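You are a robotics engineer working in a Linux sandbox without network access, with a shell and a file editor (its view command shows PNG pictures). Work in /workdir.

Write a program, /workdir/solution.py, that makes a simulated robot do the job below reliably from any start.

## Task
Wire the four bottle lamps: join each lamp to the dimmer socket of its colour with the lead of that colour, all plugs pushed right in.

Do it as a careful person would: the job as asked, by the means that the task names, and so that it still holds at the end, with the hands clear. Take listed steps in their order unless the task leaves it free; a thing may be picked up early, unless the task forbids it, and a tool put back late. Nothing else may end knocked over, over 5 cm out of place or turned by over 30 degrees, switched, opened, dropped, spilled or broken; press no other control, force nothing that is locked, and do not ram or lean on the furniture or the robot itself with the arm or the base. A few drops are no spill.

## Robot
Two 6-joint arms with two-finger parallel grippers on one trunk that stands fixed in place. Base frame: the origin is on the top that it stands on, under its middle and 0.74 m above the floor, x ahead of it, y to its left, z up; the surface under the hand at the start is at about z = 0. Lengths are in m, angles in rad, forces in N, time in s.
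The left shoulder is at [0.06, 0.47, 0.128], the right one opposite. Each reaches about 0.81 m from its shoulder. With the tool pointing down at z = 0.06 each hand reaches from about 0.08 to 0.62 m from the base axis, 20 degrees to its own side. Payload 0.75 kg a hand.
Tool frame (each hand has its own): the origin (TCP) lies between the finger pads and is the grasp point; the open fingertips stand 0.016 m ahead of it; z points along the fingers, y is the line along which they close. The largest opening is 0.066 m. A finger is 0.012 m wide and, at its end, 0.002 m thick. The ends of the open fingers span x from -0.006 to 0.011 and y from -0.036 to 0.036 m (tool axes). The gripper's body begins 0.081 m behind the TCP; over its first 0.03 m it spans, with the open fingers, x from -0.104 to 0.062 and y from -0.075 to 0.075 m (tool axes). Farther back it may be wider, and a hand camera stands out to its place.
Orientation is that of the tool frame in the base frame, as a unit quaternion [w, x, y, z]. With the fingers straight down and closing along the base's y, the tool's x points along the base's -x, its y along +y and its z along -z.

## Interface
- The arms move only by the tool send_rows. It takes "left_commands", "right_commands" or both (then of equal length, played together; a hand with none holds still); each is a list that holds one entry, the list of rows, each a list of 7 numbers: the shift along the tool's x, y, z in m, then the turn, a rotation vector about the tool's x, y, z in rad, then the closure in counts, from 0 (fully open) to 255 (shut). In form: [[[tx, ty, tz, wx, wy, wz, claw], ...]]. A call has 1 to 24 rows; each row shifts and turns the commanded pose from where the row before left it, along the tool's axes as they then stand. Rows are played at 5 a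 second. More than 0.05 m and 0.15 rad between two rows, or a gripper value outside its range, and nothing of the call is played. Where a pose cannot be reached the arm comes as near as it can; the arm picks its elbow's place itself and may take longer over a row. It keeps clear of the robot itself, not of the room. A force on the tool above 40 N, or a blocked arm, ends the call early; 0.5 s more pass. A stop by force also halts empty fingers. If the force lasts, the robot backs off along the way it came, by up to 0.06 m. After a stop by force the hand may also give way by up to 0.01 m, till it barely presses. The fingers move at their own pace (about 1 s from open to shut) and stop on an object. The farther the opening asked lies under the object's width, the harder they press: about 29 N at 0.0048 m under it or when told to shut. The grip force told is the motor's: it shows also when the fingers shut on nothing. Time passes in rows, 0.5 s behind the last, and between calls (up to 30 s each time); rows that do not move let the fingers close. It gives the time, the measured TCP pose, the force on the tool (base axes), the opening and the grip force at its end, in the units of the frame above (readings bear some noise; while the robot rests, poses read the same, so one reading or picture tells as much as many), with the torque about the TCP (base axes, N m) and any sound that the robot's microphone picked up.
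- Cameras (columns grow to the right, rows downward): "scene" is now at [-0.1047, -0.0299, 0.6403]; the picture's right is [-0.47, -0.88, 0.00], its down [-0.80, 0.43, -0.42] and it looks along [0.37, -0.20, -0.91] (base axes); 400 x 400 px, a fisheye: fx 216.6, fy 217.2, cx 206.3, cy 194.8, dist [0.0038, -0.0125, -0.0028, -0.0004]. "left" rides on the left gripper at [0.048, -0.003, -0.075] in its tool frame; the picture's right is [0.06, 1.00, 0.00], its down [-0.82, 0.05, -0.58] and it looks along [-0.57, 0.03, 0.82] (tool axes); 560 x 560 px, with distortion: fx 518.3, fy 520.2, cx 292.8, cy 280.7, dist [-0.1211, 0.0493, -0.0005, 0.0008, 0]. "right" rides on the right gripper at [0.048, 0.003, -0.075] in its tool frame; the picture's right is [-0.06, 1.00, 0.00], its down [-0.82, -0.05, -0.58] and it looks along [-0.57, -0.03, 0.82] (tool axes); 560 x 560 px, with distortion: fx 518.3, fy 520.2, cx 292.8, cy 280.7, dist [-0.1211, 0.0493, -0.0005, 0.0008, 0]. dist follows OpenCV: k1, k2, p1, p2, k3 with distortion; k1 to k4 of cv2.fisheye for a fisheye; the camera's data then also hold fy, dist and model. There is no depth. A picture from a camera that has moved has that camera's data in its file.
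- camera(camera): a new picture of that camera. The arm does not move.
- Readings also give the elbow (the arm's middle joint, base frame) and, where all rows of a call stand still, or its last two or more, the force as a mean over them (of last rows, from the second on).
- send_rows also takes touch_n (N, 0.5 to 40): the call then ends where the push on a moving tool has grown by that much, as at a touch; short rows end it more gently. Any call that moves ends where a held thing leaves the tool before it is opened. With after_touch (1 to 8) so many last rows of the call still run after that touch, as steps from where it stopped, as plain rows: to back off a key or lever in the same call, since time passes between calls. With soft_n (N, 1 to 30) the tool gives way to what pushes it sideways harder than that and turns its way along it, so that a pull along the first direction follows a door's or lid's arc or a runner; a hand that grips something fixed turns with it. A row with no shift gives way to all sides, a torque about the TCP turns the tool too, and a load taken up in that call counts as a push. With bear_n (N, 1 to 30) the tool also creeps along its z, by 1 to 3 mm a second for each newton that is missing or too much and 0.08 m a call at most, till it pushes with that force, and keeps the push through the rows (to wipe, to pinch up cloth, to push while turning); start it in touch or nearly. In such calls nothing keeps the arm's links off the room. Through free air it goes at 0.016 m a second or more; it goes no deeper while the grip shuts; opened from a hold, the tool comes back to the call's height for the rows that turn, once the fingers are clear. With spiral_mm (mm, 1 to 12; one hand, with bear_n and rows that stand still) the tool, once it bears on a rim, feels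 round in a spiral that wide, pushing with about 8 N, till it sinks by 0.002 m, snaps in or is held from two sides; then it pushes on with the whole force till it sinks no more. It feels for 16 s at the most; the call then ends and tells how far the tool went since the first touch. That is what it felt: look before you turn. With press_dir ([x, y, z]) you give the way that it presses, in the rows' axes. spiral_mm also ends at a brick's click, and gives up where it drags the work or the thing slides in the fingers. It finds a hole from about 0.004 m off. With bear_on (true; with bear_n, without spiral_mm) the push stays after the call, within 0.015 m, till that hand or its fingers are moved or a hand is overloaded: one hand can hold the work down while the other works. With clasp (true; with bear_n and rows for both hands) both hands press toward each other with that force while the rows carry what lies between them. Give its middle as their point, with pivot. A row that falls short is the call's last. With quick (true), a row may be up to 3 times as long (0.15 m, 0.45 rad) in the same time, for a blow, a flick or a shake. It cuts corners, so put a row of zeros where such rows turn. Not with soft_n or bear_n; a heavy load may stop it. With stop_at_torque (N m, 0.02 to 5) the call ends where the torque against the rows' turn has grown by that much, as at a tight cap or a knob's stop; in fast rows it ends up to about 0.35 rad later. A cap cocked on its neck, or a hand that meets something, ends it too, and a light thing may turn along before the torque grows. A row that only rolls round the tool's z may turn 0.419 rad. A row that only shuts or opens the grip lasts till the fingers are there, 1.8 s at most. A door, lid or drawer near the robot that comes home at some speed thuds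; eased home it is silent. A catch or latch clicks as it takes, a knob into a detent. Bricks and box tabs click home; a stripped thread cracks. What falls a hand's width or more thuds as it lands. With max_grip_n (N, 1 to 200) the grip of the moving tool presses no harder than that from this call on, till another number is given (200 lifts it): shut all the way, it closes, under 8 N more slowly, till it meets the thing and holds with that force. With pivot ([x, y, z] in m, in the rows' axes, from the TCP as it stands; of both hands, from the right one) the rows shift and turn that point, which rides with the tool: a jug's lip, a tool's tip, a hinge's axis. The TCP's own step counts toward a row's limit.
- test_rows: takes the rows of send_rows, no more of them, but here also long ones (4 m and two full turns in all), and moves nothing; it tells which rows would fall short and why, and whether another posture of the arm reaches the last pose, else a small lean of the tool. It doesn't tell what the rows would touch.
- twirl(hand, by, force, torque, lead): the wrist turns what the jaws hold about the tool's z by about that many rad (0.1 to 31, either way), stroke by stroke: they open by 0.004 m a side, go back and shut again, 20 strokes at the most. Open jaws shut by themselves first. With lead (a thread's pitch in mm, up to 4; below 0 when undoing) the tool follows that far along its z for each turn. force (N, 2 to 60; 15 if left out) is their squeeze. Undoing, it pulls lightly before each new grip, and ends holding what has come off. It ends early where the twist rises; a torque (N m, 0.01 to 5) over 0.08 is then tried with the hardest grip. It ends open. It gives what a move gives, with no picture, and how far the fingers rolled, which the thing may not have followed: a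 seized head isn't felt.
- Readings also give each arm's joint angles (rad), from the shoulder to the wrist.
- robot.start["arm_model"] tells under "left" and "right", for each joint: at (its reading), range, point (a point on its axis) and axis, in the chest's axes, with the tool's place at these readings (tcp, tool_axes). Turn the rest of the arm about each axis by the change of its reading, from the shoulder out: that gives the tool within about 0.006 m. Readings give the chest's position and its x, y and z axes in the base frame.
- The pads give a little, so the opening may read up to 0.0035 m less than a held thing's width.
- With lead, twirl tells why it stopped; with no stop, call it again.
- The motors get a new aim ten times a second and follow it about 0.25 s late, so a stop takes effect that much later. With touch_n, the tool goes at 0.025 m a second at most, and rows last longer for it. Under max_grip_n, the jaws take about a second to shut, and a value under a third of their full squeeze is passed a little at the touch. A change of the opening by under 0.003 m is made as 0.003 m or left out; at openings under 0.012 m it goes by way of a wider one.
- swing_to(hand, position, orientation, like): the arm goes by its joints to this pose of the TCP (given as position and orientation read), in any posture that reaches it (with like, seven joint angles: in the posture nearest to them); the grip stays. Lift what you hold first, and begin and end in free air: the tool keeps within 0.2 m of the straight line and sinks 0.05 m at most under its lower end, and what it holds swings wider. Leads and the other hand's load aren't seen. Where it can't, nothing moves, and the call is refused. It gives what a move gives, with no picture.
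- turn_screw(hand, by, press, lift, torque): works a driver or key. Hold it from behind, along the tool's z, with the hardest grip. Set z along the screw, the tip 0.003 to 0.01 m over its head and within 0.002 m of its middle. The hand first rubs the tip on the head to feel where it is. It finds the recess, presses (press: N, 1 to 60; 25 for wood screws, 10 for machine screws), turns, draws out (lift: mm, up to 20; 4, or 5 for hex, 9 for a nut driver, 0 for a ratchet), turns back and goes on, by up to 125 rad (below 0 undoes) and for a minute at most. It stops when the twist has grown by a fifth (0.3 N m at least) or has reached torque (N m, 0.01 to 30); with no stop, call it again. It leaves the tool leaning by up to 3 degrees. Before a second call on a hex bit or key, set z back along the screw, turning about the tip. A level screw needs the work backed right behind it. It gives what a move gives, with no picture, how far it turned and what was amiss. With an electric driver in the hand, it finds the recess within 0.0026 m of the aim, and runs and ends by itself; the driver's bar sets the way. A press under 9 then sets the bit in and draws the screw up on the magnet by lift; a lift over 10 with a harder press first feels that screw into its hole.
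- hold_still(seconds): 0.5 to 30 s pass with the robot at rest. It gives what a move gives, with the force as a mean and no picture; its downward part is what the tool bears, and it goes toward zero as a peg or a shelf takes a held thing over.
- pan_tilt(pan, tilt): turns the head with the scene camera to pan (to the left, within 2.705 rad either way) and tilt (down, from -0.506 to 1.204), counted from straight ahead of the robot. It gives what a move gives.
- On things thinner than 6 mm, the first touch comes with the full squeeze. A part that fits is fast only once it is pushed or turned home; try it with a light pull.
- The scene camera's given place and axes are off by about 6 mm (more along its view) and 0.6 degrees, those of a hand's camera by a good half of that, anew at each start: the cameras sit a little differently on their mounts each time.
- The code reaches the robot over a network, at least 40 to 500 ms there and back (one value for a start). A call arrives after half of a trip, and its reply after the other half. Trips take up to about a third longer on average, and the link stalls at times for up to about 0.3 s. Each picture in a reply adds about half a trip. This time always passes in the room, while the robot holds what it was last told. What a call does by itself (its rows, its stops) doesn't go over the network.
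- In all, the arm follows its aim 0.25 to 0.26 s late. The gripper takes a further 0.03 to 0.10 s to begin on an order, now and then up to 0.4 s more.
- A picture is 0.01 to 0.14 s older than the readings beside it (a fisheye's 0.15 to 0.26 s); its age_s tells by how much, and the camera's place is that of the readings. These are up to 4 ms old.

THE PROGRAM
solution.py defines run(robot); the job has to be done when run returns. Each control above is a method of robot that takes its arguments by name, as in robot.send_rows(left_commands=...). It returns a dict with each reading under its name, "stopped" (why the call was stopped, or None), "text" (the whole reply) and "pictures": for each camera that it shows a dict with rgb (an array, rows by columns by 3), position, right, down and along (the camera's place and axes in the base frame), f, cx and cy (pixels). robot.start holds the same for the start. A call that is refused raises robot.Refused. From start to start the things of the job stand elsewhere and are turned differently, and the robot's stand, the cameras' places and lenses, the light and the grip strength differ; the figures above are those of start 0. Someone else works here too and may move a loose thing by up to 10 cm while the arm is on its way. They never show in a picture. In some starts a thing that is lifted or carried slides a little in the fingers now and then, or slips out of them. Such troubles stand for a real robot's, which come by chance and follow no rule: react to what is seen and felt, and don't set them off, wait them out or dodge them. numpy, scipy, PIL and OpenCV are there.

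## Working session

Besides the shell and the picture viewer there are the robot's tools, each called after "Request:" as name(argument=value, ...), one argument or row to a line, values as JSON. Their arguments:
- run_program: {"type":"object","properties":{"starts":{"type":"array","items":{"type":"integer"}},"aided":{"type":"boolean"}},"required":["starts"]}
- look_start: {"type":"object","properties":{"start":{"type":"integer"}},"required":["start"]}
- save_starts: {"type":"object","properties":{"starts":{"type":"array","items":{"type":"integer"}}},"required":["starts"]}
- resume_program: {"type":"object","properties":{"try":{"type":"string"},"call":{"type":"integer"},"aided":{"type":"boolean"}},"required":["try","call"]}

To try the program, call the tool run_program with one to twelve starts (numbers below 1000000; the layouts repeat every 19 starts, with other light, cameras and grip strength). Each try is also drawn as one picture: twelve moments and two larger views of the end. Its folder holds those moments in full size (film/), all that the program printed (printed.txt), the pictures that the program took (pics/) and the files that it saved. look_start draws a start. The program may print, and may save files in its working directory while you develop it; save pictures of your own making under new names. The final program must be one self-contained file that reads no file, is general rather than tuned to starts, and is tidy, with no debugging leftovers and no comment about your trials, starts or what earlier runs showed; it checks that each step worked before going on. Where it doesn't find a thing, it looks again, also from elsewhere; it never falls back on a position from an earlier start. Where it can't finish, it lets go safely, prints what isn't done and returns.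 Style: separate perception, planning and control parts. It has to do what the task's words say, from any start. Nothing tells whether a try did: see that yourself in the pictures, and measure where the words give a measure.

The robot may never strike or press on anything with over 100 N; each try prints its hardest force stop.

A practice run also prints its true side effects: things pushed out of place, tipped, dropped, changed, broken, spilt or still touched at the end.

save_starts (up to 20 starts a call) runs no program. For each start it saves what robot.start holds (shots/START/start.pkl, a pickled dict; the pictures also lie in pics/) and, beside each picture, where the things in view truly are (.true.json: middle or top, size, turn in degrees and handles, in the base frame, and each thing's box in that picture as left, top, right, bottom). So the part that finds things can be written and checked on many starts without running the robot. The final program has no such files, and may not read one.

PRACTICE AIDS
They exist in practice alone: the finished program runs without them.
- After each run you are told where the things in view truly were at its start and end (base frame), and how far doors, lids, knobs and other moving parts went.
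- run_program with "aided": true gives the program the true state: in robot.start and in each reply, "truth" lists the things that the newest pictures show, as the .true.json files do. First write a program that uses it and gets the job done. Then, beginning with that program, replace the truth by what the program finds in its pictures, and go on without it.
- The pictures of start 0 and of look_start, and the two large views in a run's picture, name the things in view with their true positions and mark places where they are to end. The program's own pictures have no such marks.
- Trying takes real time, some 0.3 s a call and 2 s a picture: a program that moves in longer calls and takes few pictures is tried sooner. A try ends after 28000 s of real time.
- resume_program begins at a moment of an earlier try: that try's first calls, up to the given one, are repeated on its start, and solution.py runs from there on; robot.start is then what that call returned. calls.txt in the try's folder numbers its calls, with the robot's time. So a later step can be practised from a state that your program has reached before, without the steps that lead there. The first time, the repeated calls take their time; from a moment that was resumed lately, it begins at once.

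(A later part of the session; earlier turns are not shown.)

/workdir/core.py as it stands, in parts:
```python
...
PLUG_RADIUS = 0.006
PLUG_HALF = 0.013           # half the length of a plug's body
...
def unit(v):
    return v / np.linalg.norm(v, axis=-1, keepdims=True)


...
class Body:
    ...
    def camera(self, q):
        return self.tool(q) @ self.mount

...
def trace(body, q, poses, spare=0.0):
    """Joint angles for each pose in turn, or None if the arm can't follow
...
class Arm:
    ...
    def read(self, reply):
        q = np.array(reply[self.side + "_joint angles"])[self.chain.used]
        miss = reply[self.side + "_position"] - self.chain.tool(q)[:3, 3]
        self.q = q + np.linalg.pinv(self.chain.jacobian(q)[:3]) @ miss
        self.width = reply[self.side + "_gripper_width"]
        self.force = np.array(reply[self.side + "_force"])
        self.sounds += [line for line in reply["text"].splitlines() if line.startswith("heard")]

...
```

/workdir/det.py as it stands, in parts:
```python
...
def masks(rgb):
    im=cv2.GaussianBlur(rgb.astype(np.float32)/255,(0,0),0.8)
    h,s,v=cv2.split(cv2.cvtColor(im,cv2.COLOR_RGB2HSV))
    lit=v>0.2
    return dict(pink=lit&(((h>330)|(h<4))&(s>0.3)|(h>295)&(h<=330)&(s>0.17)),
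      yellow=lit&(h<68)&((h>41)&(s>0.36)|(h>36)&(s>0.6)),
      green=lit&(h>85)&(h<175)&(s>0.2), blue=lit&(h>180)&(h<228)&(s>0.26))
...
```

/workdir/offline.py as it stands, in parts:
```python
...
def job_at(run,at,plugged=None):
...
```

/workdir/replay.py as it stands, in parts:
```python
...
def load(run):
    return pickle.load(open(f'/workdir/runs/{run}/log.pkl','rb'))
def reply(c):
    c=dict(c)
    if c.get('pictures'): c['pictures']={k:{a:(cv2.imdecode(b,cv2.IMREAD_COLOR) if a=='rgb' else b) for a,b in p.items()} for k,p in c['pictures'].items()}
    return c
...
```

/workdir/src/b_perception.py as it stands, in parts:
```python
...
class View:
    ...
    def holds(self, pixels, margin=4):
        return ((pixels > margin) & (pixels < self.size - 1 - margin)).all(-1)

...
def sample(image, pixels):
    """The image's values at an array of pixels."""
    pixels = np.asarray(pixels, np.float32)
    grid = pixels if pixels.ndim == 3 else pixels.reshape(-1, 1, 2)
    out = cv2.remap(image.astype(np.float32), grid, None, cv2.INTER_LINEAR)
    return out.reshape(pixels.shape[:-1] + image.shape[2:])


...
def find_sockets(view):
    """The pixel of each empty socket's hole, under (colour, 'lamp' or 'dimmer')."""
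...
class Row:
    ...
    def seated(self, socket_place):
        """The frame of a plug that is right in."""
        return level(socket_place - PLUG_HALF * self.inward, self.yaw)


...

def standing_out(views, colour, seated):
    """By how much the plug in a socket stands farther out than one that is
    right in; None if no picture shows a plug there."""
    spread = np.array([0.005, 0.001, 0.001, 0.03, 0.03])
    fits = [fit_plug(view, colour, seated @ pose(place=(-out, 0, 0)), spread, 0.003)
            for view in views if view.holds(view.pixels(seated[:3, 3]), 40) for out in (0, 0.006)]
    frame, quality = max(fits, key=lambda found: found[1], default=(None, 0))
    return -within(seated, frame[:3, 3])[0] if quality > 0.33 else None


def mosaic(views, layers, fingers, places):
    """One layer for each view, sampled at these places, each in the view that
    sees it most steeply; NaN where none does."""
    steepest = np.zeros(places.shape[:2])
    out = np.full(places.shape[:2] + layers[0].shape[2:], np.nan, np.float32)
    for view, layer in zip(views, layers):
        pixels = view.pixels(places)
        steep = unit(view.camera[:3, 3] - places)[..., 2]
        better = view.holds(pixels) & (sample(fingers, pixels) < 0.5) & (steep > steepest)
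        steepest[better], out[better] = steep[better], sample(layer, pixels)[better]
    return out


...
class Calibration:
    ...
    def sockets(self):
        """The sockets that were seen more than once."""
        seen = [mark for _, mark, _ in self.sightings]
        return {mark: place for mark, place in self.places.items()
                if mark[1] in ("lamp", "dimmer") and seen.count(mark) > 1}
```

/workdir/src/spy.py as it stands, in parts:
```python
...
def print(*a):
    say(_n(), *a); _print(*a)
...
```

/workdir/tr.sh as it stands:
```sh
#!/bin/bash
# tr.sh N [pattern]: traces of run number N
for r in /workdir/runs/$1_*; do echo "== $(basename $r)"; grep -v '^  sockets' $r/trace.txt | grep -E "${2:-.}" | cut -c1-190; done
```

View /workdir/view/m.png

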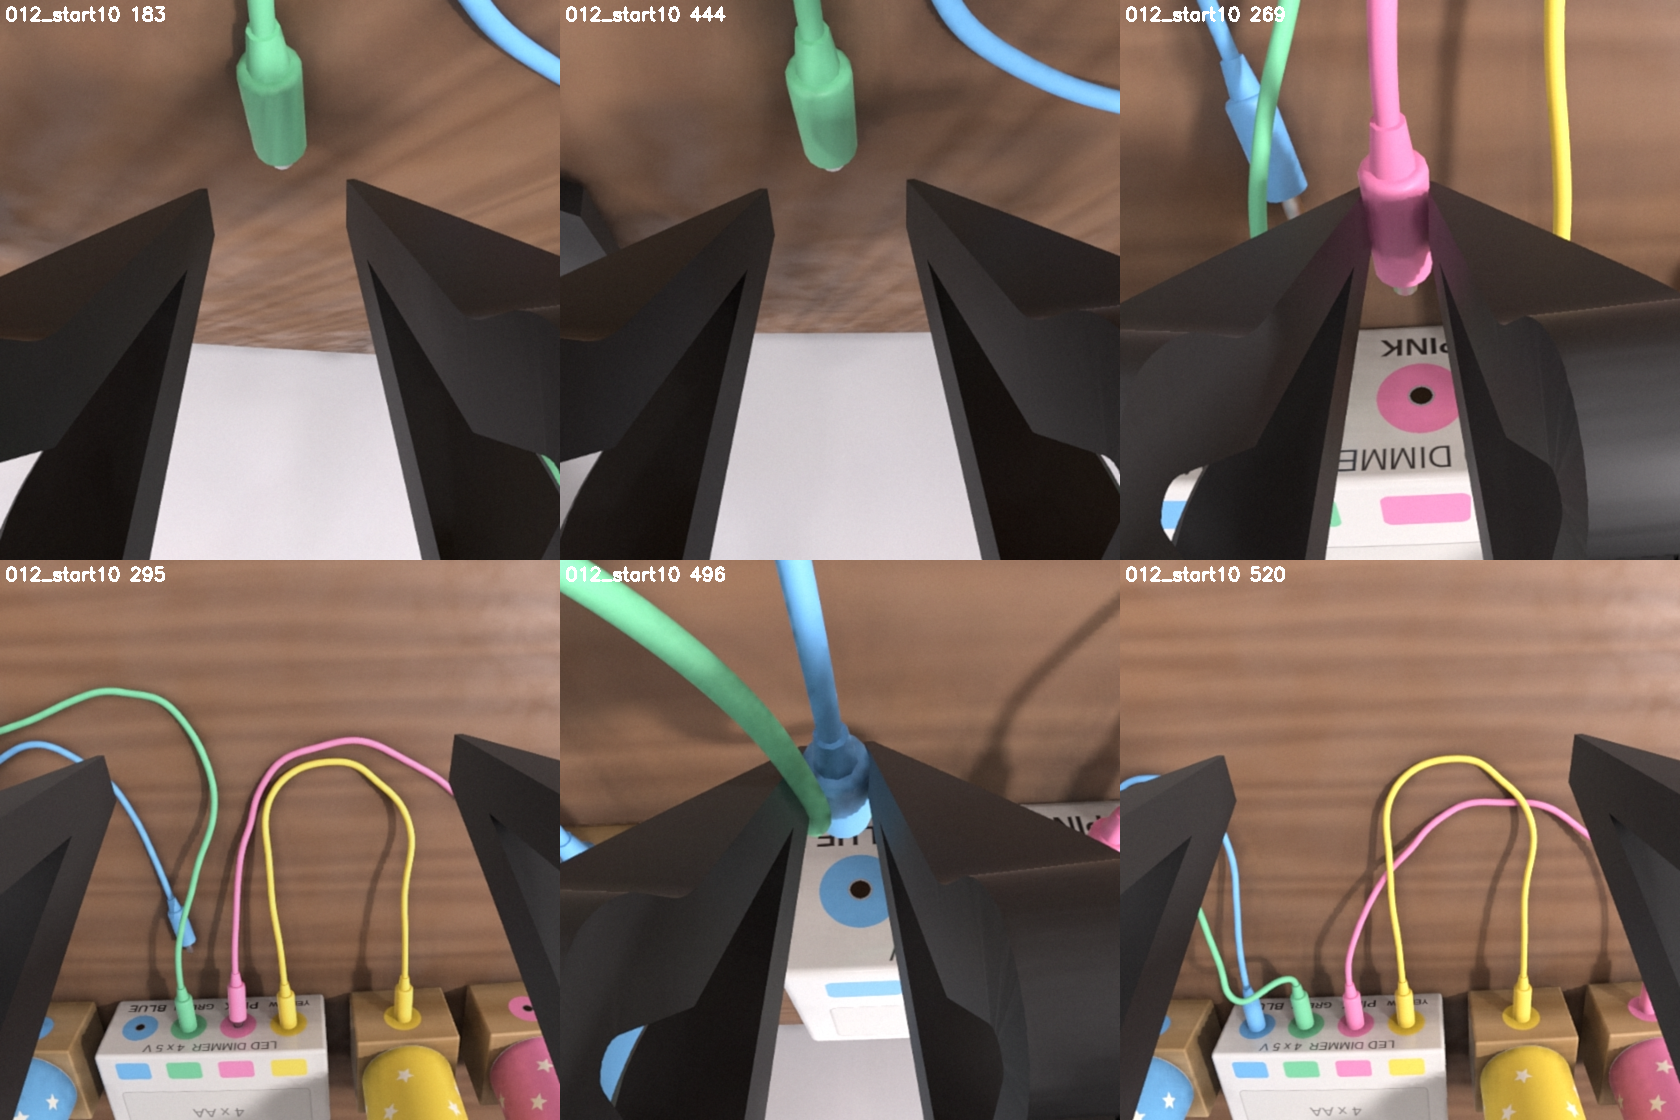

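```bash
cd /workdir && cat offline.py replay.py build.py; ./tr.sh 010 'push|STEP' | head -50; ./tr.sh 011 'push|STEP|PRESS|setb' | head -40
```

```text
"""offline planning on recorded surveys"""
import replay,sys,cv2,numpy as np,pickle,time
import solution as S
from solution import *
def job_at(run,at,plugged=None):
    D=replay.load(run); fake=replay.Fake(run); job=Job(fake); job.arm=Arm(fake,'right')
    cal=[l for l in D['log'] if l['tag']=='cal'][-1]
    job.arm.body=body=job.arm.body.with_errors(cal['errors'])
    job.sockets={k:v for k,v in cal['places'].items() if k[1] in('lamp','dimmer')}
    job.set_row(np.array([v for k,v in job.sockets.items() if k[1]=='lamp']),0.0)
    V=[]; snaps=0
    cams=[i for i,(n,k,c) in enumerate(D['calls'][:at],1) if n=='camera']
    for i,(n,k,c) in enumerate(D['calls'][:at],1):
        if 'right_joint angles' in c and 'text' in c and n!='camera': job.arm.read(c)
        if n=='camera' and (i in cams[-6:] or i in cams[:10]):
            p=replay.reply(c)['pictures']['right']; q=body.chain.refined(job.arm.q,told_pose(p)@np.linalg.inv(body.told_mount)); V.append(View(p,body.camera(q),q))
    job.fingers=find_fingers(V[:10])[0]; V=V[-6:]
    it=iter(V); job.look_at=lambda *a,**k:[v for v in [next(it,None)] if v]
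    class Sp: calls=D['calls'][:at]
    S._spy[0]=Sp
    if plugged is None:
        S._sock.clear(); plugged=set(job.check_sockets(V)); S._out.pop()
    job.plugged=plugged; job.views=V
    return job
if __name__=='__main__':
    ims=[]
    for at in sys.argv[2:]:
        job=job_at(sys.argv[1],int(at)); t=time.time(); job.plan(job.views); t1=time.time()
        sys.stdout.write('\n'.join(S._out)+'\n'); S._out.clear()
        sys.stdout.write('t %.1f\n'%(t1-t))
        ims.append(cv2.resize(cv2.imdecode([l for l in S.LOG if l['tag']=='map'][-1]['im'],1)[:,90:-60],(640,240),interpolation=cv2.INTER_AREA))
    while len(ims)%3: ims.append(ims[0]*0)
    cv2.imwrite('view/m.png',np.vstack([np.hstack(ims[i:i+3]) for i in range(0,len(ims),3)])[...,::-1])
import pickle,cv2,numpy as np,sys,glob
class End(BaseException): pass
def load(run):
    return pickle.load(open(f'/workdir/runs/{run}/log.pkl','rb'))
def reply(c):
    c=dict(c)
    if c.get('pictures'): c['pictures']={k:{a:(cv2.imdecode(b,cv2.IMREAD_COLOR) if a=='rgb' else b) for a,b in p.items()} for k,p in c['pictures'].items()}
    return c
class Fake:
    class Refused(Exception): pass
    def __init__(s,run,stop=None):
        s.D=load(run); s.start=s.D['start']; s.i=0; s.stop=stop
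    def __getattr__(s,name):
        def g(**kw):
            if s.i>=len(s.D['calls']) or s.i==s.stop: raise End()
            n,k,c=s.D['calls'][s.i]; s.i+=1
            if n!=name: print('diverged at',s.i,n,name); raise End()
            return reply(c)
        return g
import glob,sys,os
parts=sorted(glob.glob('/workdir/src/[a-e]_*.py'))
txt=''.join(open(p).read() for p in parts)
open('/workdir/core.py','w').write(txt)
if len(sys.argv)>1:
    extra=''.join('\n'+open('/workdir/src/'+a+'.py').read() for a in sys.argv[1:] if a!='final')
    open('/workdir/solution.py','w').write(txt+extra)
== 010_start0
  STEP yellow dimmer plug run 0.00 open 26 tilt 40 flip 0 cost 0.00 turn 0 [-2.  0.] [ 322.4 -270. ]
  [68] push OK [-0.8  0.5  0. ] -> [10.   0.4  0.2] (12, -14) [-14.2  -7.9   0.6]
  STEP green dimmer plug run 0.00 open 26 tilt 40 flip 0 cost 0.00 turn 0 [-2.  0.] [ 362.8 -330.1]
  [112] push OK [-1.3 -0.1  0.2] -> [10.8  0.6  1.3] (15, -16) [-15.7  -7.   -1.8]
  STEP green lamp plug run 0.00 open 26 tilt 40 flip 0 cost 0.00 turn 0 [-2.  0.] [ 368.7 -420.9]
  [155] push OK [-1.9  0.7  0.2] -> [10.7  0.7  0.7] (12, -25) [-24.8  -2.1   1.2]
  STEP blue lamp plug run 0.00 open 26 tilt 40 flip 0 cost 0.00 turn 0 [-2.  0.] [ 278.7 -227.1]
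  [203] push OK [-1.5 -0.5 -0.1] -> [17.5  0.2  0.9] (24, -27) [-26.6  -3.8  -1.4]
  STEP yellow lamp plug run 0.00 open 26 tilt 40 flip 0 cost 0.00 turn 0 [-2.  0.] [ 346.5 -132.4]
  STEP blue dimmer plug run 0.00 open 26 tilt 30 flip 0 cost 0.00 turn 0 [-2.  0.] [ 305.1 -122.4]
  [271] push OK [-1.6 -0.5  0.3] -> [10.6  0.8  0.6] (12, -16) [-15.5  -4.6  -1.6]
  STEP pink dimmer plug run 0.00 open 26 tilt 30 flip 0 cost 0.00 turn 0 [-2.  0.] [300.3 -32.7]
  STEP yellow lamp plug run 0.00 open 26 tilt 40 flip 0 cost 0.00 turn 0 [-2.  0.] [ 350.1 -124.6]
  [339] push OK [-1.6  1.3 -0.3] -> [11.   0.4  0. ] (15, -15) [-14.8  -7.5  -1.1]
  STEP pink dimmer plug run 0.00 open 26 tilt 30 flip 0 cost 0.00 turn 0 [-2.  0.] [300.2 -32.9]
  STEP pink lamp MOVE run 0.00 open 26 tilt 15 flip 0 cost 0.00 turn 0 [-2.  0.] [274.7  58.9] -> [308.2  48.7]
  STEP pink lamp plug run 0.00 open 30 tilt 40 flip 0 cost 0.10 turn 12 [-2.  0.] [311.3  52. ]
  STEP pink lamp plug run 0.00 open 30 tilt 40 flip 0 cost 0.10 turn 12 [-2.  0.] [311.9  51.2]
  [463] push OK [-1.8 -0.6  0.8] -> [12.1  0.6  0.4] (15, -20) [-19.9 -15.5   2.5]
  STEP pink dimmer plug run 0.00 open 22 tilt 40 flip 0 cost 0.00 turn 0 [-2.  2.] [327.1 -57.7]
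  [511] push OK [-2.6  1.   0.7] -> [ 9.8  0.6 -0.5] (12, -14) [-13.8  -6.6   0.5]
== 010_start1
  STEP yellow dimmer plug run 0.00 open 26 tilt 40 flip 0 cost 0.00 turn 0 [-2.  0.] [ 350.2 -127.1]
  [65] push OK [-2.4 -0.1 -0.8] -> [11.9  0.1  0.2] (15, -21) [-21.  -10.2   2.1]
  STEP yellow lamp plug run 0.00 open 26 tilt 40 flip 0 cost 0.00 turn 0 [-2.  0.] [388.7 -38.9]
  [110] push OK [-1.4  1.  -0.2] -> [11.   0.  -0.6] (18, -23) [-22.7 -14.1   1.3]
  STEP pink dimmer plug run 0.00 open 26 tilt 30 flip 0 cost 0.00 turn 0 [-2.  0.] [273.8 -78.3]
  [151] push OK [-1.3  1.4  0.4] -> [11.4  0.1 -0. ] (15, -20) [-20.2  -9.9   0.1]
  STEP pink lamp plug run 0.00 open 26 tilt 40 flip 0 cost 0.00 turn 0 [-2.  0.] [274.1  31.8]
  [198] push OK [-1.2  0.7  0.4] -> [10.9 -0.5  0.1] (21, -21) [-21.3  -9.2   2.7]
  STEP blue lamp plug run 0.00 open 26 tilt 40 flip 0 cost 0.00 turn 0 [-2.  0.] [ 323.3 -269.8]
  [238] push OK [-2.  -0.3 -0.8] -> [12.4 -0.2  0.3] (15, -28) [-27.7  -8.    3.7]
  STEP blue dimmer plug run 0.00 open 26 tilt 40 flip 0 cost 0.00 turn 0 [-2.  0.] [ 316.9 -171.3]
  [278] push OK [-1.9  0.5  0.2] -> [ 9.5 -0.1  0.5] (12, -14) [-13.9  -6.5   1.7]
  STEP green lamp plug run 0.00 open 26 tilt 30 flip 0 cost 0.00 turn 0 [-2.  0.] [ 318.5 -444.8]
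  [320] push OK [-1.1 -0.9  0.8] -> [11.5 -0.4  0. ] (12, -17) [-16.7   1.7  -3. ]
  STEP green dimmer plug run 0.00 open 26 tilt 40 flip 0 cost 0.00 turn 0 [-2.  0.] [ 357.9 -351. ]
  [360] push OK [-1.7  0.1  0.3] -> [11.3 -0.2  0.3] (15, -21) [-20.6 -10.1   2.1]
== 011_start2
  STEP pink lamp plug run 0.00 open 26 tilt 40 flip 0 cost 0.00 turn 0 [-2.  0.] [362.9  27.8]
  [70] push FAIL roll 0 [-0.9  0.2  0.9] -> [4.9 0.8 0.2] 7/16 10/17 15/24
  [81] push FAIL roll 0 [-1.2  0.1  0.8] -> [4.6 0.5 0.3] 5/13 8/13 13/20
  [92] push FAIL roll 0 [-1.2 -0.2  0.9] -> [ 2.   2.5 -1.2] 4/13 11/17 12/19
  [103] push FAIL roll 0 [-0.6  0.2  1.6] -> [ 3.7  0.1 -1.2] 4/10 6/11 8/11
  [113] push FAIL roll 0 [-1.1  1.2  1. ] -> [ 2.1  2.9 -1. ] 4/12 12/19 11/16
  [123] push FAIL roll 0 [-1.5  0.4  1.6] -> [ 2.2  1.2 -0.2] 5/12 9/14 9/14
[124] setback: the pink plug does not go into the lamp
  STEP yellow lamp plug run 0.00 open 26 tilt 40 flip 0 cost 0.00 turn 0 [-2.  0.] [ 344.9 -191.6]
  [172] push FAIL roll 0 [-1.8  1.2  0.3] -> [ 5.   0.4 -1.3] 4/9 10/15 12/18
  [185] push FAIL roll 24 [-0.7 -1.3 -0.2] -> [ 5.7  0.4 -2.3] 5/8 15/21 14/18
[189] setback: the yellow plug sits too badly in the fingers for its lamp
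  STEP pink dimmer plug run 0.00 open 26 tilt 40 flip 0 cost 0.00 turn 0 [-2.  0.] [345.1 -79.3]
  [236] push FAIL roll 0 [-1.   1.1  0.5] -> [3.7 0.4 0.2] 4/8 8/9 9/10
  [246] push LEFT roll 0 [-1.2 -1.  -0.5] -> [7.3 0.8 0.2] 6/8 9/11 13/16
  PRESS ('pink', 'dimmer') 6.2
  [278] push FAIL roll 0 [ 0.7  1.1 -0.4] -> [ 1.2  2.5 -2.1] 10/13 13/14 16/18 21/22 22/23
[279] setback: the pink plug will not go right into the dimmer
  STEP yellow dimmer plug run 0.00 open 26 tilt 40 flip 0 cost 0.00 turn 0 [-2.  0.] [ 326.8 -280.4]
  [325] push FAIL roll 0 [-1.3 -0.   0.4] -> [4.9 0.6 0.1] 6/8 9/13 14/19
  [335] push FAIL roll 0 [-1.5  0.7  1.1] -> [5.5 0.5 0.1] 5/7 6/9 9/12
  [346] push FAIL roll 0 [-2.3  0.2  0.2] -> [3.3 1.  1.2] 4/8 8/11 13/16
  [356] push FAIL roll 0 [-2.1 -0.4  0.5] -> [ 4.7  0.8 -2.2] 5/8 9/12 9/12
  [366] push FAIL roll 0 [-2.3  0.2 -0.1] -> [ 3.  -0.3 -0.6] 4/8 9/12 15/19
  [376] push FAIL roll 0 [-1.5  0.7 -0.2] -> [ 5.7  3.6 -0.1] 5/8 9/12 13/16
[378] setback: the yellow plug does not go into the dimmer
  STEP pink lamp plug run 0.00 open 26 tilt 40 flip 0 cost 0.00 turn 0 [-2.  0.] [361.6  12.4]
  [426] push FAIL roll 0 [-1.9 -0.3  0.5] -> [ 2.1  1.1 -0.4] 5/13 10/20 12/22
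  [437] push FAIL roll 0 [-1.8 -1.3 -0.6] -> [4.7 0.8 0.7] 6/14 8/13 10/19
  [447] push FAIL roll 0 [-2.3 -0.3  1.5] -> [4.9 0.7 2.3] 5/13 7/13 11/18
  [459] push FAIL roll 0 [-0.1 -0.5  0.4] -> [ 3.2  1.6 -0.4] 5/13 8/12 12/19
  [470] push FAIL roll 0 [-1.1  0.8 -0.3] -> [ 3.  -1.6 -0.4] 5/12 14/25 13/23
  [481] push FAIL roll 0 [-0.5  0.9  1.4] -> [4.6 3.2 0.3] 5/11 9/14 10/15
[482] setback: the pink plug does not go into the lamp
  STEP blue lamp plug run 0.00 open 26 tilt 40 flip 0 cost 0.00 turn 0 [-2.  0.] [ 337.2 -323.4]
  [529] push FAIL roll 0 [-2.  -1.5 -0.4] -> [ 5.   0.9 -2.3] 6/7 13/14 19/19
  [541] push FAIL roll -24 [-1.8 -0.4  0.1] -> [6.6 1.  1. ] 5/6 9/10 16/18
  [552] push FAIL roll -24 [-2.1  0.2  1.2] -> [6.1 1.  2. ] 5/7 10/11 13/14
  [563] push FAIL roll -24 [-2.5 -0.4  0.9] -> [ 5.5  0.8 -1.7] 7/8 9/10 12/14
```

```bash
cd /workdir && for s in 2 3; do grep -E 'push|STEP|setb|held' runs/012_start$s/trace.txt | cut -c1-150; echo; done
```

```text
  STEP pink lamp plug run 0.00 open 26 tilt 40 flip 0 cost 0.00 turn 0 [-2.  0.] [362.7  27.8]
  [64] held [ 1.8  0.1 -0.1] [-1.2  0.2]
  [74] push OK roll 0 [-1.7 -0.1  0.5] -> [11.2  0.8  0.5] 5 10 14 20 20 21
  STEP yellow lamp plug run 0.00 open 26 tilt 40 flip 0 cost 0.00 turn 0 [-2.  0.] [ 345.  -192.5]
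  [114] held [ 2.2  0.1 -0.9] [-1.4  0.7]
  [123] push OK roll 0 [-1.7  0.4  0.5] -> [11.1  0.9  0.1] 4 9 14 17 14
  STEP yellow dimmer plug run 0.00 open 26 tilt 40 flip 0 cost 0.00 turn 0 [-2.  0.] [ 328.1 -282.6]
  [158] held [ 1.5  0.  -1. ] [-0.7 -0.6]
  [168] push OK roll 0 [-1.3  1.3 -0. ] -> [11.4  0.4  0.2] 5 9 11 18 20 17
  STEP blue lamp plug run 0.00 open 26 tilt 40 flip 0 cost 0.00 turn 0 [-2.  0.] [ 336.9 -323.8]
  [204] held [ 1.6  0.  -1. ] [-1.  -0.3]
  [213] push FAIL roll 0 [-1.5 -0.6 -0.2] -> [ 9.1  1.2 -2.9] 10 13 28 30 34
  [218] held [-2.2  0.   0.1] [-7.1 -0.1]
  [228] push OK roll -24 [-0.1 -0.8  0.1] -> [10.2  0.7  0.2] 8 11 17 15
  STEP blue dimmer plug run 0.00 open 26 tilt 40 flip 0 cost 0.00 turn 0 [-2.  0.] [ 347.4 -227.9]
  [265] held [ 1.3  0.1 -0.5] [-0.5  0.7]
  [275] push OK roll 0 [-1.9  0.   0. ] -> [11.5  0.8  0.2] 5 8 12 17 14 28
  STEP green lamp plug run 0.00 open 26 tilt 40 flip 0 cost 0.00 turn 0 [-2.  0.] [ 398.3 -542.5]
  [310] held [ 1.   0.  -1.1] [-1.1 -0.7]
  [318] push OK roll -12 [-0.8  0.4 -0.7] -> [9.1 1.  0.4] 8 13 20 15
  STEP green dimmer plug run 0.00 open 25 tilt 40 flip 0 cost 0.19 turn -12 [-1.5  2.4] [ 373.  -441.5]
  [356] held [ 0.3  0.1 -2.4] [15.2  1.3]
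  [366] push OK roll 0 [-1.5 -0.1  0.5] -> [11.   0.7  0.3] 7 11 15 20 15
  STEP pink dimmer plug run 0.00 open 20 tilt 40 flip 0 cost 0.40 turn 0 [-2.   2.8] [333.9 -68.2]
  [401] held [ 2.6  0.  -1. ] [-1.4 -0.3]
  [411] push OK roll 0 [-1.6  0.2  0.8] -> [11.6  0.3  0.3] 4 9 12 15 20 19

  STEP blue lamp plug run 0.00 open 26 tilt 40 flip 0 cost 0.00 turn 0 [-2.  0.] [ 369.5 -256.5]
  [58] held [ 1.1 -0.2 -0.4] [-0.7 -0.4]
  [66] push OK roll 0 [-1.9 -0.7  0.2] -> [ 9.6  0.1 -0. ] 5 11 16 13
  STEP yellow lamp plug run 0.00 open 26 tilt 40 flip 0 cost 0.00 turn 0 [-2.  0.] [ 311.9 -130.4]
  [100] held [ 1.5 -0.3 -0.4] [-1.5 -0.2]
  [109] push OK roll 0 [-2.3  1.2  0.6] -> [11.6 -0.5 -0.1] 4 8 14 17 20
  STEP yellow dimmer plug run 0.00 open 26 tilt 40 flip 0 cost 0.00 turn 0 [-2.  0.] [ 287.  -219.9]
  [143] held [ 1.  -0.2  0.1] [-2.5 -0. ]
  [152] push OK roll 0 [-1.3  0.9  0.2] -> [11.4 -0.3  0. ] 6 10 14 20 15
  STEP blue dimmer plug run 0.00 open 26 tilt 40 flip 0 cost 0.00 turn 0 [-2.  0.] [ 380.1 -160.7]
  [188] held [ 1.8 -0.1 -0.6] [-1.   0.3]
  [197] push OK roll 0 [-2.   0.4 -0.6] -> [11.   0.2  0.1] 5 9 15 20 20
  STEP pink dimmer plug run 0.00 open 23 tilt 30 flip 0 cost 0.00 turn 0 [-2.   1.5] [279.3 -92. ]
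  [232] held [ 0.8 -0.1 -0.1] [-1.3  0.3]
  [241] push OK roll 0 [-1.5  1.1  0.1] -> [11.1 -0.1 -0.1] 5 11 16 19 20
  STEP pink lamp plug run 0.00 open 26 tilt 40 flip 0 cost 0.00 turn 0 [-2.  0.] [306.1  10.6]
  [280] held [ 1.7 -0.2 -0.5] [-0.9 -0.9]
  [289] push OK roll 0 [-1.4 -0.6  1.8] -> [11.  -0.4  0.1] 5 10 16 20 18
  STEP green lamp plug run 0.00 open 30 tilt 40 flip 0 cost 0.10 turn -12 [-2.  0.] [ 401.1 -435.8]
[310] setback: there is no free way
  STEP green lamp plug run 0.00 open 26 tilt 40 flip 0 cost 0.00 turn 0 [-2.  0.] [ 401.5 -435.7]
[326] setback: there is no free way
  STEP green dimmer MOVE run 0.06 open 18 tilt 42 flip 0 cost 0.06 turn 0 [0. 0.] [ 371.3 -327.4] -> [ 295.1 -324.4]
  STEP green dimmer plug run 0.00 open 26 tilt 40 flip 0 cost 0.00 turn 0 [-2.  0.] [ 356.9 -351.2]
  [385] held [ 1.2 -0.2 -0.6] [-1.1  0.1]
  [394] push OK roll 0 [-1.7  0.5  0.6] -> [11.8 -0.1 -0.2] 4 8 14 19 15
  STEP green lamp plug run 0.00 open 26 tilt 40 flip 0 cost 0.00 turn 0 [-2.  0.] [ 373.3 -404.9]
  [431] held [ 1.4 -0.2 -0.7] [-1.8 -0.4]
  [439] push OK roll -12 [-1.8 -0.6  0.4] -> [10.3 -0.  -0.2] 5 10 18 14
```

```bash
cd /workdir && python3 - <<'E'
import re
p='src/b_perception.py'; s=open(p).read()
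a=s.index('def standing_out'); b=s.index('def mosaic')
s=s[:a]+'''def standing_out(views, colour, seated):
    """By how much the plug in a socket stands farther out than one that is
    right in, told by where its thick body ends; None if no plug shows there."""
    step, thick = 0.0005, 0.0095
    back, aside = np.meshgrid(np.arange(0.006, 0.032, step), np.arange(-0.014, 0.014, step), indexing="ij")
    axis, middle = seated[:3, 0], seated[:3, 3]
    found = []
    for view in views:
        ray = unit(middle - view.camera[:3, 3])
        across = np.cross(axis, ray)
        pixels = view.pixels(middle - back[..., None] * axis + aside[..., None] * unit(across))
        own = sample(view.masks[colour], pixels) > 0.5
        body = ndimage.binary_erosion(own, np.ones((1, round(thick / step)))).any(1)
        if view.holds(pixels).all() and body[0] and not body.all():
            rim = np.sqrt(PLUG_RADIUS ** 2 - thick ** 2 / 4) * (axis @ ray) / np.linalg.norm(across)
            found.append(back[body.argmin(), 0] - rim - PLUG_HALF)
    return float(np.median(found)) if found else None


'''+s[b:]
open(p,'w').write(s)
E
python3 build.py dev spy
cat > t_out.py <<'E'
import offline,re,sys,glob,os,numpy as np
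from offline import *
import builtins
for run in sys.argv[1:]:
    ats=[int(m) for m in re.findall(r'^\[(\d+)\] sockets',open(f'runs/{run}/trace.txt').read(),re.M)]
    for at in ats[1:]:
        job=job_at(run,at,set()); V=job.views
        emp=[n for v in V for n in find_sockets(v)]
        L=[]
        for name,place in sorted(job.sockets.items()):
            o=standing_out(V,name[0],job.row.seated(place))
            per=[standing_out([v],name[0],job.row.seated(place)) for v in V]
            L.append('%s%s:%s'%(name[0][0],name[1][0],('e%d'%emp.count(name) if name in emp or o is None else '')+('' if o is None else '%.1f/%d'%(o*1000,sum(p is not None for p in per)))))
        builtins.print(run,at,' '.join('%-10s'%l for l in L))
E
python3 t_out.py 012_start8 012_start10 011_start2
```

```text
012_start8 92 bd:e3      bl:e3      gd:e2      gl:e2      pd:e3      pl:e2      yd:0.5/3   yl:e2     
012_start8 138 bd:0.7/3   bl:e2      gd:e2      gl:e2      pd:e3      pl:e2      yd:0.3/3   yl:e2     
012_start8 205 bd:0.6/3   bl:e3      gd:e2      gl:e2      pd:e3      pl:e2      yd:e3      yl:0.1/2  
012_start8 222 bd:0.8/3   bl:e3      gd:e2      gl:e3      pd:e3      pl:e2      yd:e3      yl:0.8/2  
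012_start8 268 bd:1.1/3   bl:e2      gd:e2      gl:1.7/3   pd:e3      pl:e1      yd:e3      yl:0.1/2  
012_start8 313 bd:1.1/3   bl:e2      gd:0.9/2   gl:1.3/3   pd:e3      pl:e2      yd:e3      yl:0.1/2  
012_start8 359 bd:1.1/3   bl:-0.4/2  gd:1.1/2   gl:1.3/3   pd:e3      pl:e2      yd:e3      yl:0.1/2  
012_start8 407 bd:1.0/3   bl:-0.4/2  gd:0.6/2   gl:1.4/3   pd:e3      pl:e2      yd:0.3/3   yl:0.3/2  
012_start8 503 bd:1.0/3   bl:-0.2/2  gd:1.1/2   gl:1.4/3   pd:2.8/3   pl:e2      yd:2.7/3   yl:0.6/2  
012_start8 541 bd:1.1/3   bl:-0.2/2  gd:1.3/2   gl:1.2/3   pd:1.3/3   pl:e2      yd:e3      yl:0.6/2  
012_start8 586 bd:1.2/3   bl:0.1/2   gd:1.1/2   gl:1.3/3   pd:2.8/3   pl:1.3/1   yd:e3      yl:0.8/2  
012_start8 632 bd:1.0/3   bl:-0.2/2  gd:1.6/2   gl:0.9/3   pd:-6.1/1  pl:1.2/1   yd:0.7/3   yl:1.8/2  
012_start8 670 bd:1.5/3   bl:-0.2/2  gd:1.3/2   gl:1.4/3   pd:2.3/3   pl:1.3/1   yd:e3      yl:1.1/2  
012_start8 715 bd:1.0/3   bl:0.3/2   gd:1.6/2   gl:1.2/3   pd:-2.2/3  pl:1.3/1   yd:1.7/3   yl:0.8/2  
012_start10 92 bd:e3      bl:e2      gd:e2      gl:e3      pd:e3      pl:e1      yd:0.3/3   yl:e2     
012_start10 135 bd:e3      bl:e2      gd:e2      gl:e3      pd:e3      pl:e1      yd:-0.2/3  yl:0.6/2  
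012_start10 179 bd:e3      bl:e2      gd:0.4/2   gl:e3      pd:e3      pl:e1      yd:0.2/3   yl:0.7/2  
012_start10 208 bd:e3      bl:e2      gd:-0.1/2  gl:e3      pd:e3      pl:e1      yd:0.3/3   yl:0.6/2  
012_start10 251 bd:e3      bl:0.2/2   gd:0.2/2   gl:e3      pd:e3      pl:e1      yd:0.8/3   yl:0.4/2  
012_start10 304 bd:e3      bl:-0.1/2  gd:0.7/2   gl:e3      pd:12.4/3  pl:e1      yd:-0.1/3  yl:0.4/2  
012_start10 341 bd:e3      bl:-0.3/2  gd:0.2/2   gl:e3      pd:e3      pl:e1      yd:0.7/3   yl:0.4/2  
012_start10 391 bd:e3      bl:-0.1/2  gd:-0.1/2  gl:e3      pd:e3      pl:1.3/1   yd:0.3/3   yl:0.6/2  
012_start10 440 bd:e3      bl:-0.3/2  gd:0.4/2   gl:e3      pd:1.9/3   pl:2.8/1   yd:0.8/3   yl:0.9/2  
012_start10 483 bd:e3      bl:-0.1/2  gd:0.4/2   gl:0.5/3   pd:1.9/3   pl:1.3/1   yd:0.3/3   yl:0.6/2  
012_start10 526 bd:-7.4/3  bl:-0.1/2  gd:1.7/2   gl:0.3/3   pd:1.9/3   pl:0.8/1   yd:0.5/3   yl:0.4/2  
011_start2 150 bd:e3      bl:e2      gd:e2      gl:e2      pd:e2      pl:e2      yd:e3      yl:e2     
011_start2 214 bd:e3      bl:e2      gd:e2      gl:e2      pd:e2      pl:e2      yd:e3      yl:e2     
011_start2 268 bd:e3      bl:e2      gd:e2      gl:e2      pd:8.1/2   pl:e2      yd:e3      yl:e2     
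011_start2 305 bd:e3      bl:e2      gd:e2      gl:e2      pd:e2      pl:e2      yd:e3      yl:e2     
011_start2 405 bd:e3      bl:e2      gd:e2      gl:e2      pd:e2      pl:e2      yd:e3      yl:e2     
011_start2 508 bd:e3      bl:e2      gd:e2      gl:e2      pd:e2      pl:e2      yd:e3      yl:e2     
011_start2 612 bd:e3      bl:e2      gd:e2      gl:e2      pd:e2      pl:e2      yd:e3      yl:e2     
011_start2 675 bd:e3      bl:e2      gd:e2      gl:e2      pd:e2      pl:e2      yd:e3      yl:e2     
```

```bash
cd /workdir && cat > t_zoom.py <<'E'
import replay,sys,cv2,numpy as np
ims=[]
for arg in sys.argv[1:]:
    run,i,x,y,r=arg.split(':'); i,x,y,r=map(int,(i,x,y,r)); D=replay.load(run)
    while D['calls'][i-1][0]!='camera': i-=1
    im=replay.reply(D['calls'][i-1][2])['pictures']['right']['rgb']
    ims.append(cv2.resize(im[max(y-r,0):y+r,max(x-r,0):x+r],(500,500),interpolation=cv2.INTER_CUBIC))
cv2.imwrite('view/m.png',np.hstack(ims)[...,::-1])
E
python3 t_zoom.py 012_start10:295:240:440:70 012_start10:298:420:440:90 012_start10:520:240:440:70
```

```text
(no output)
```

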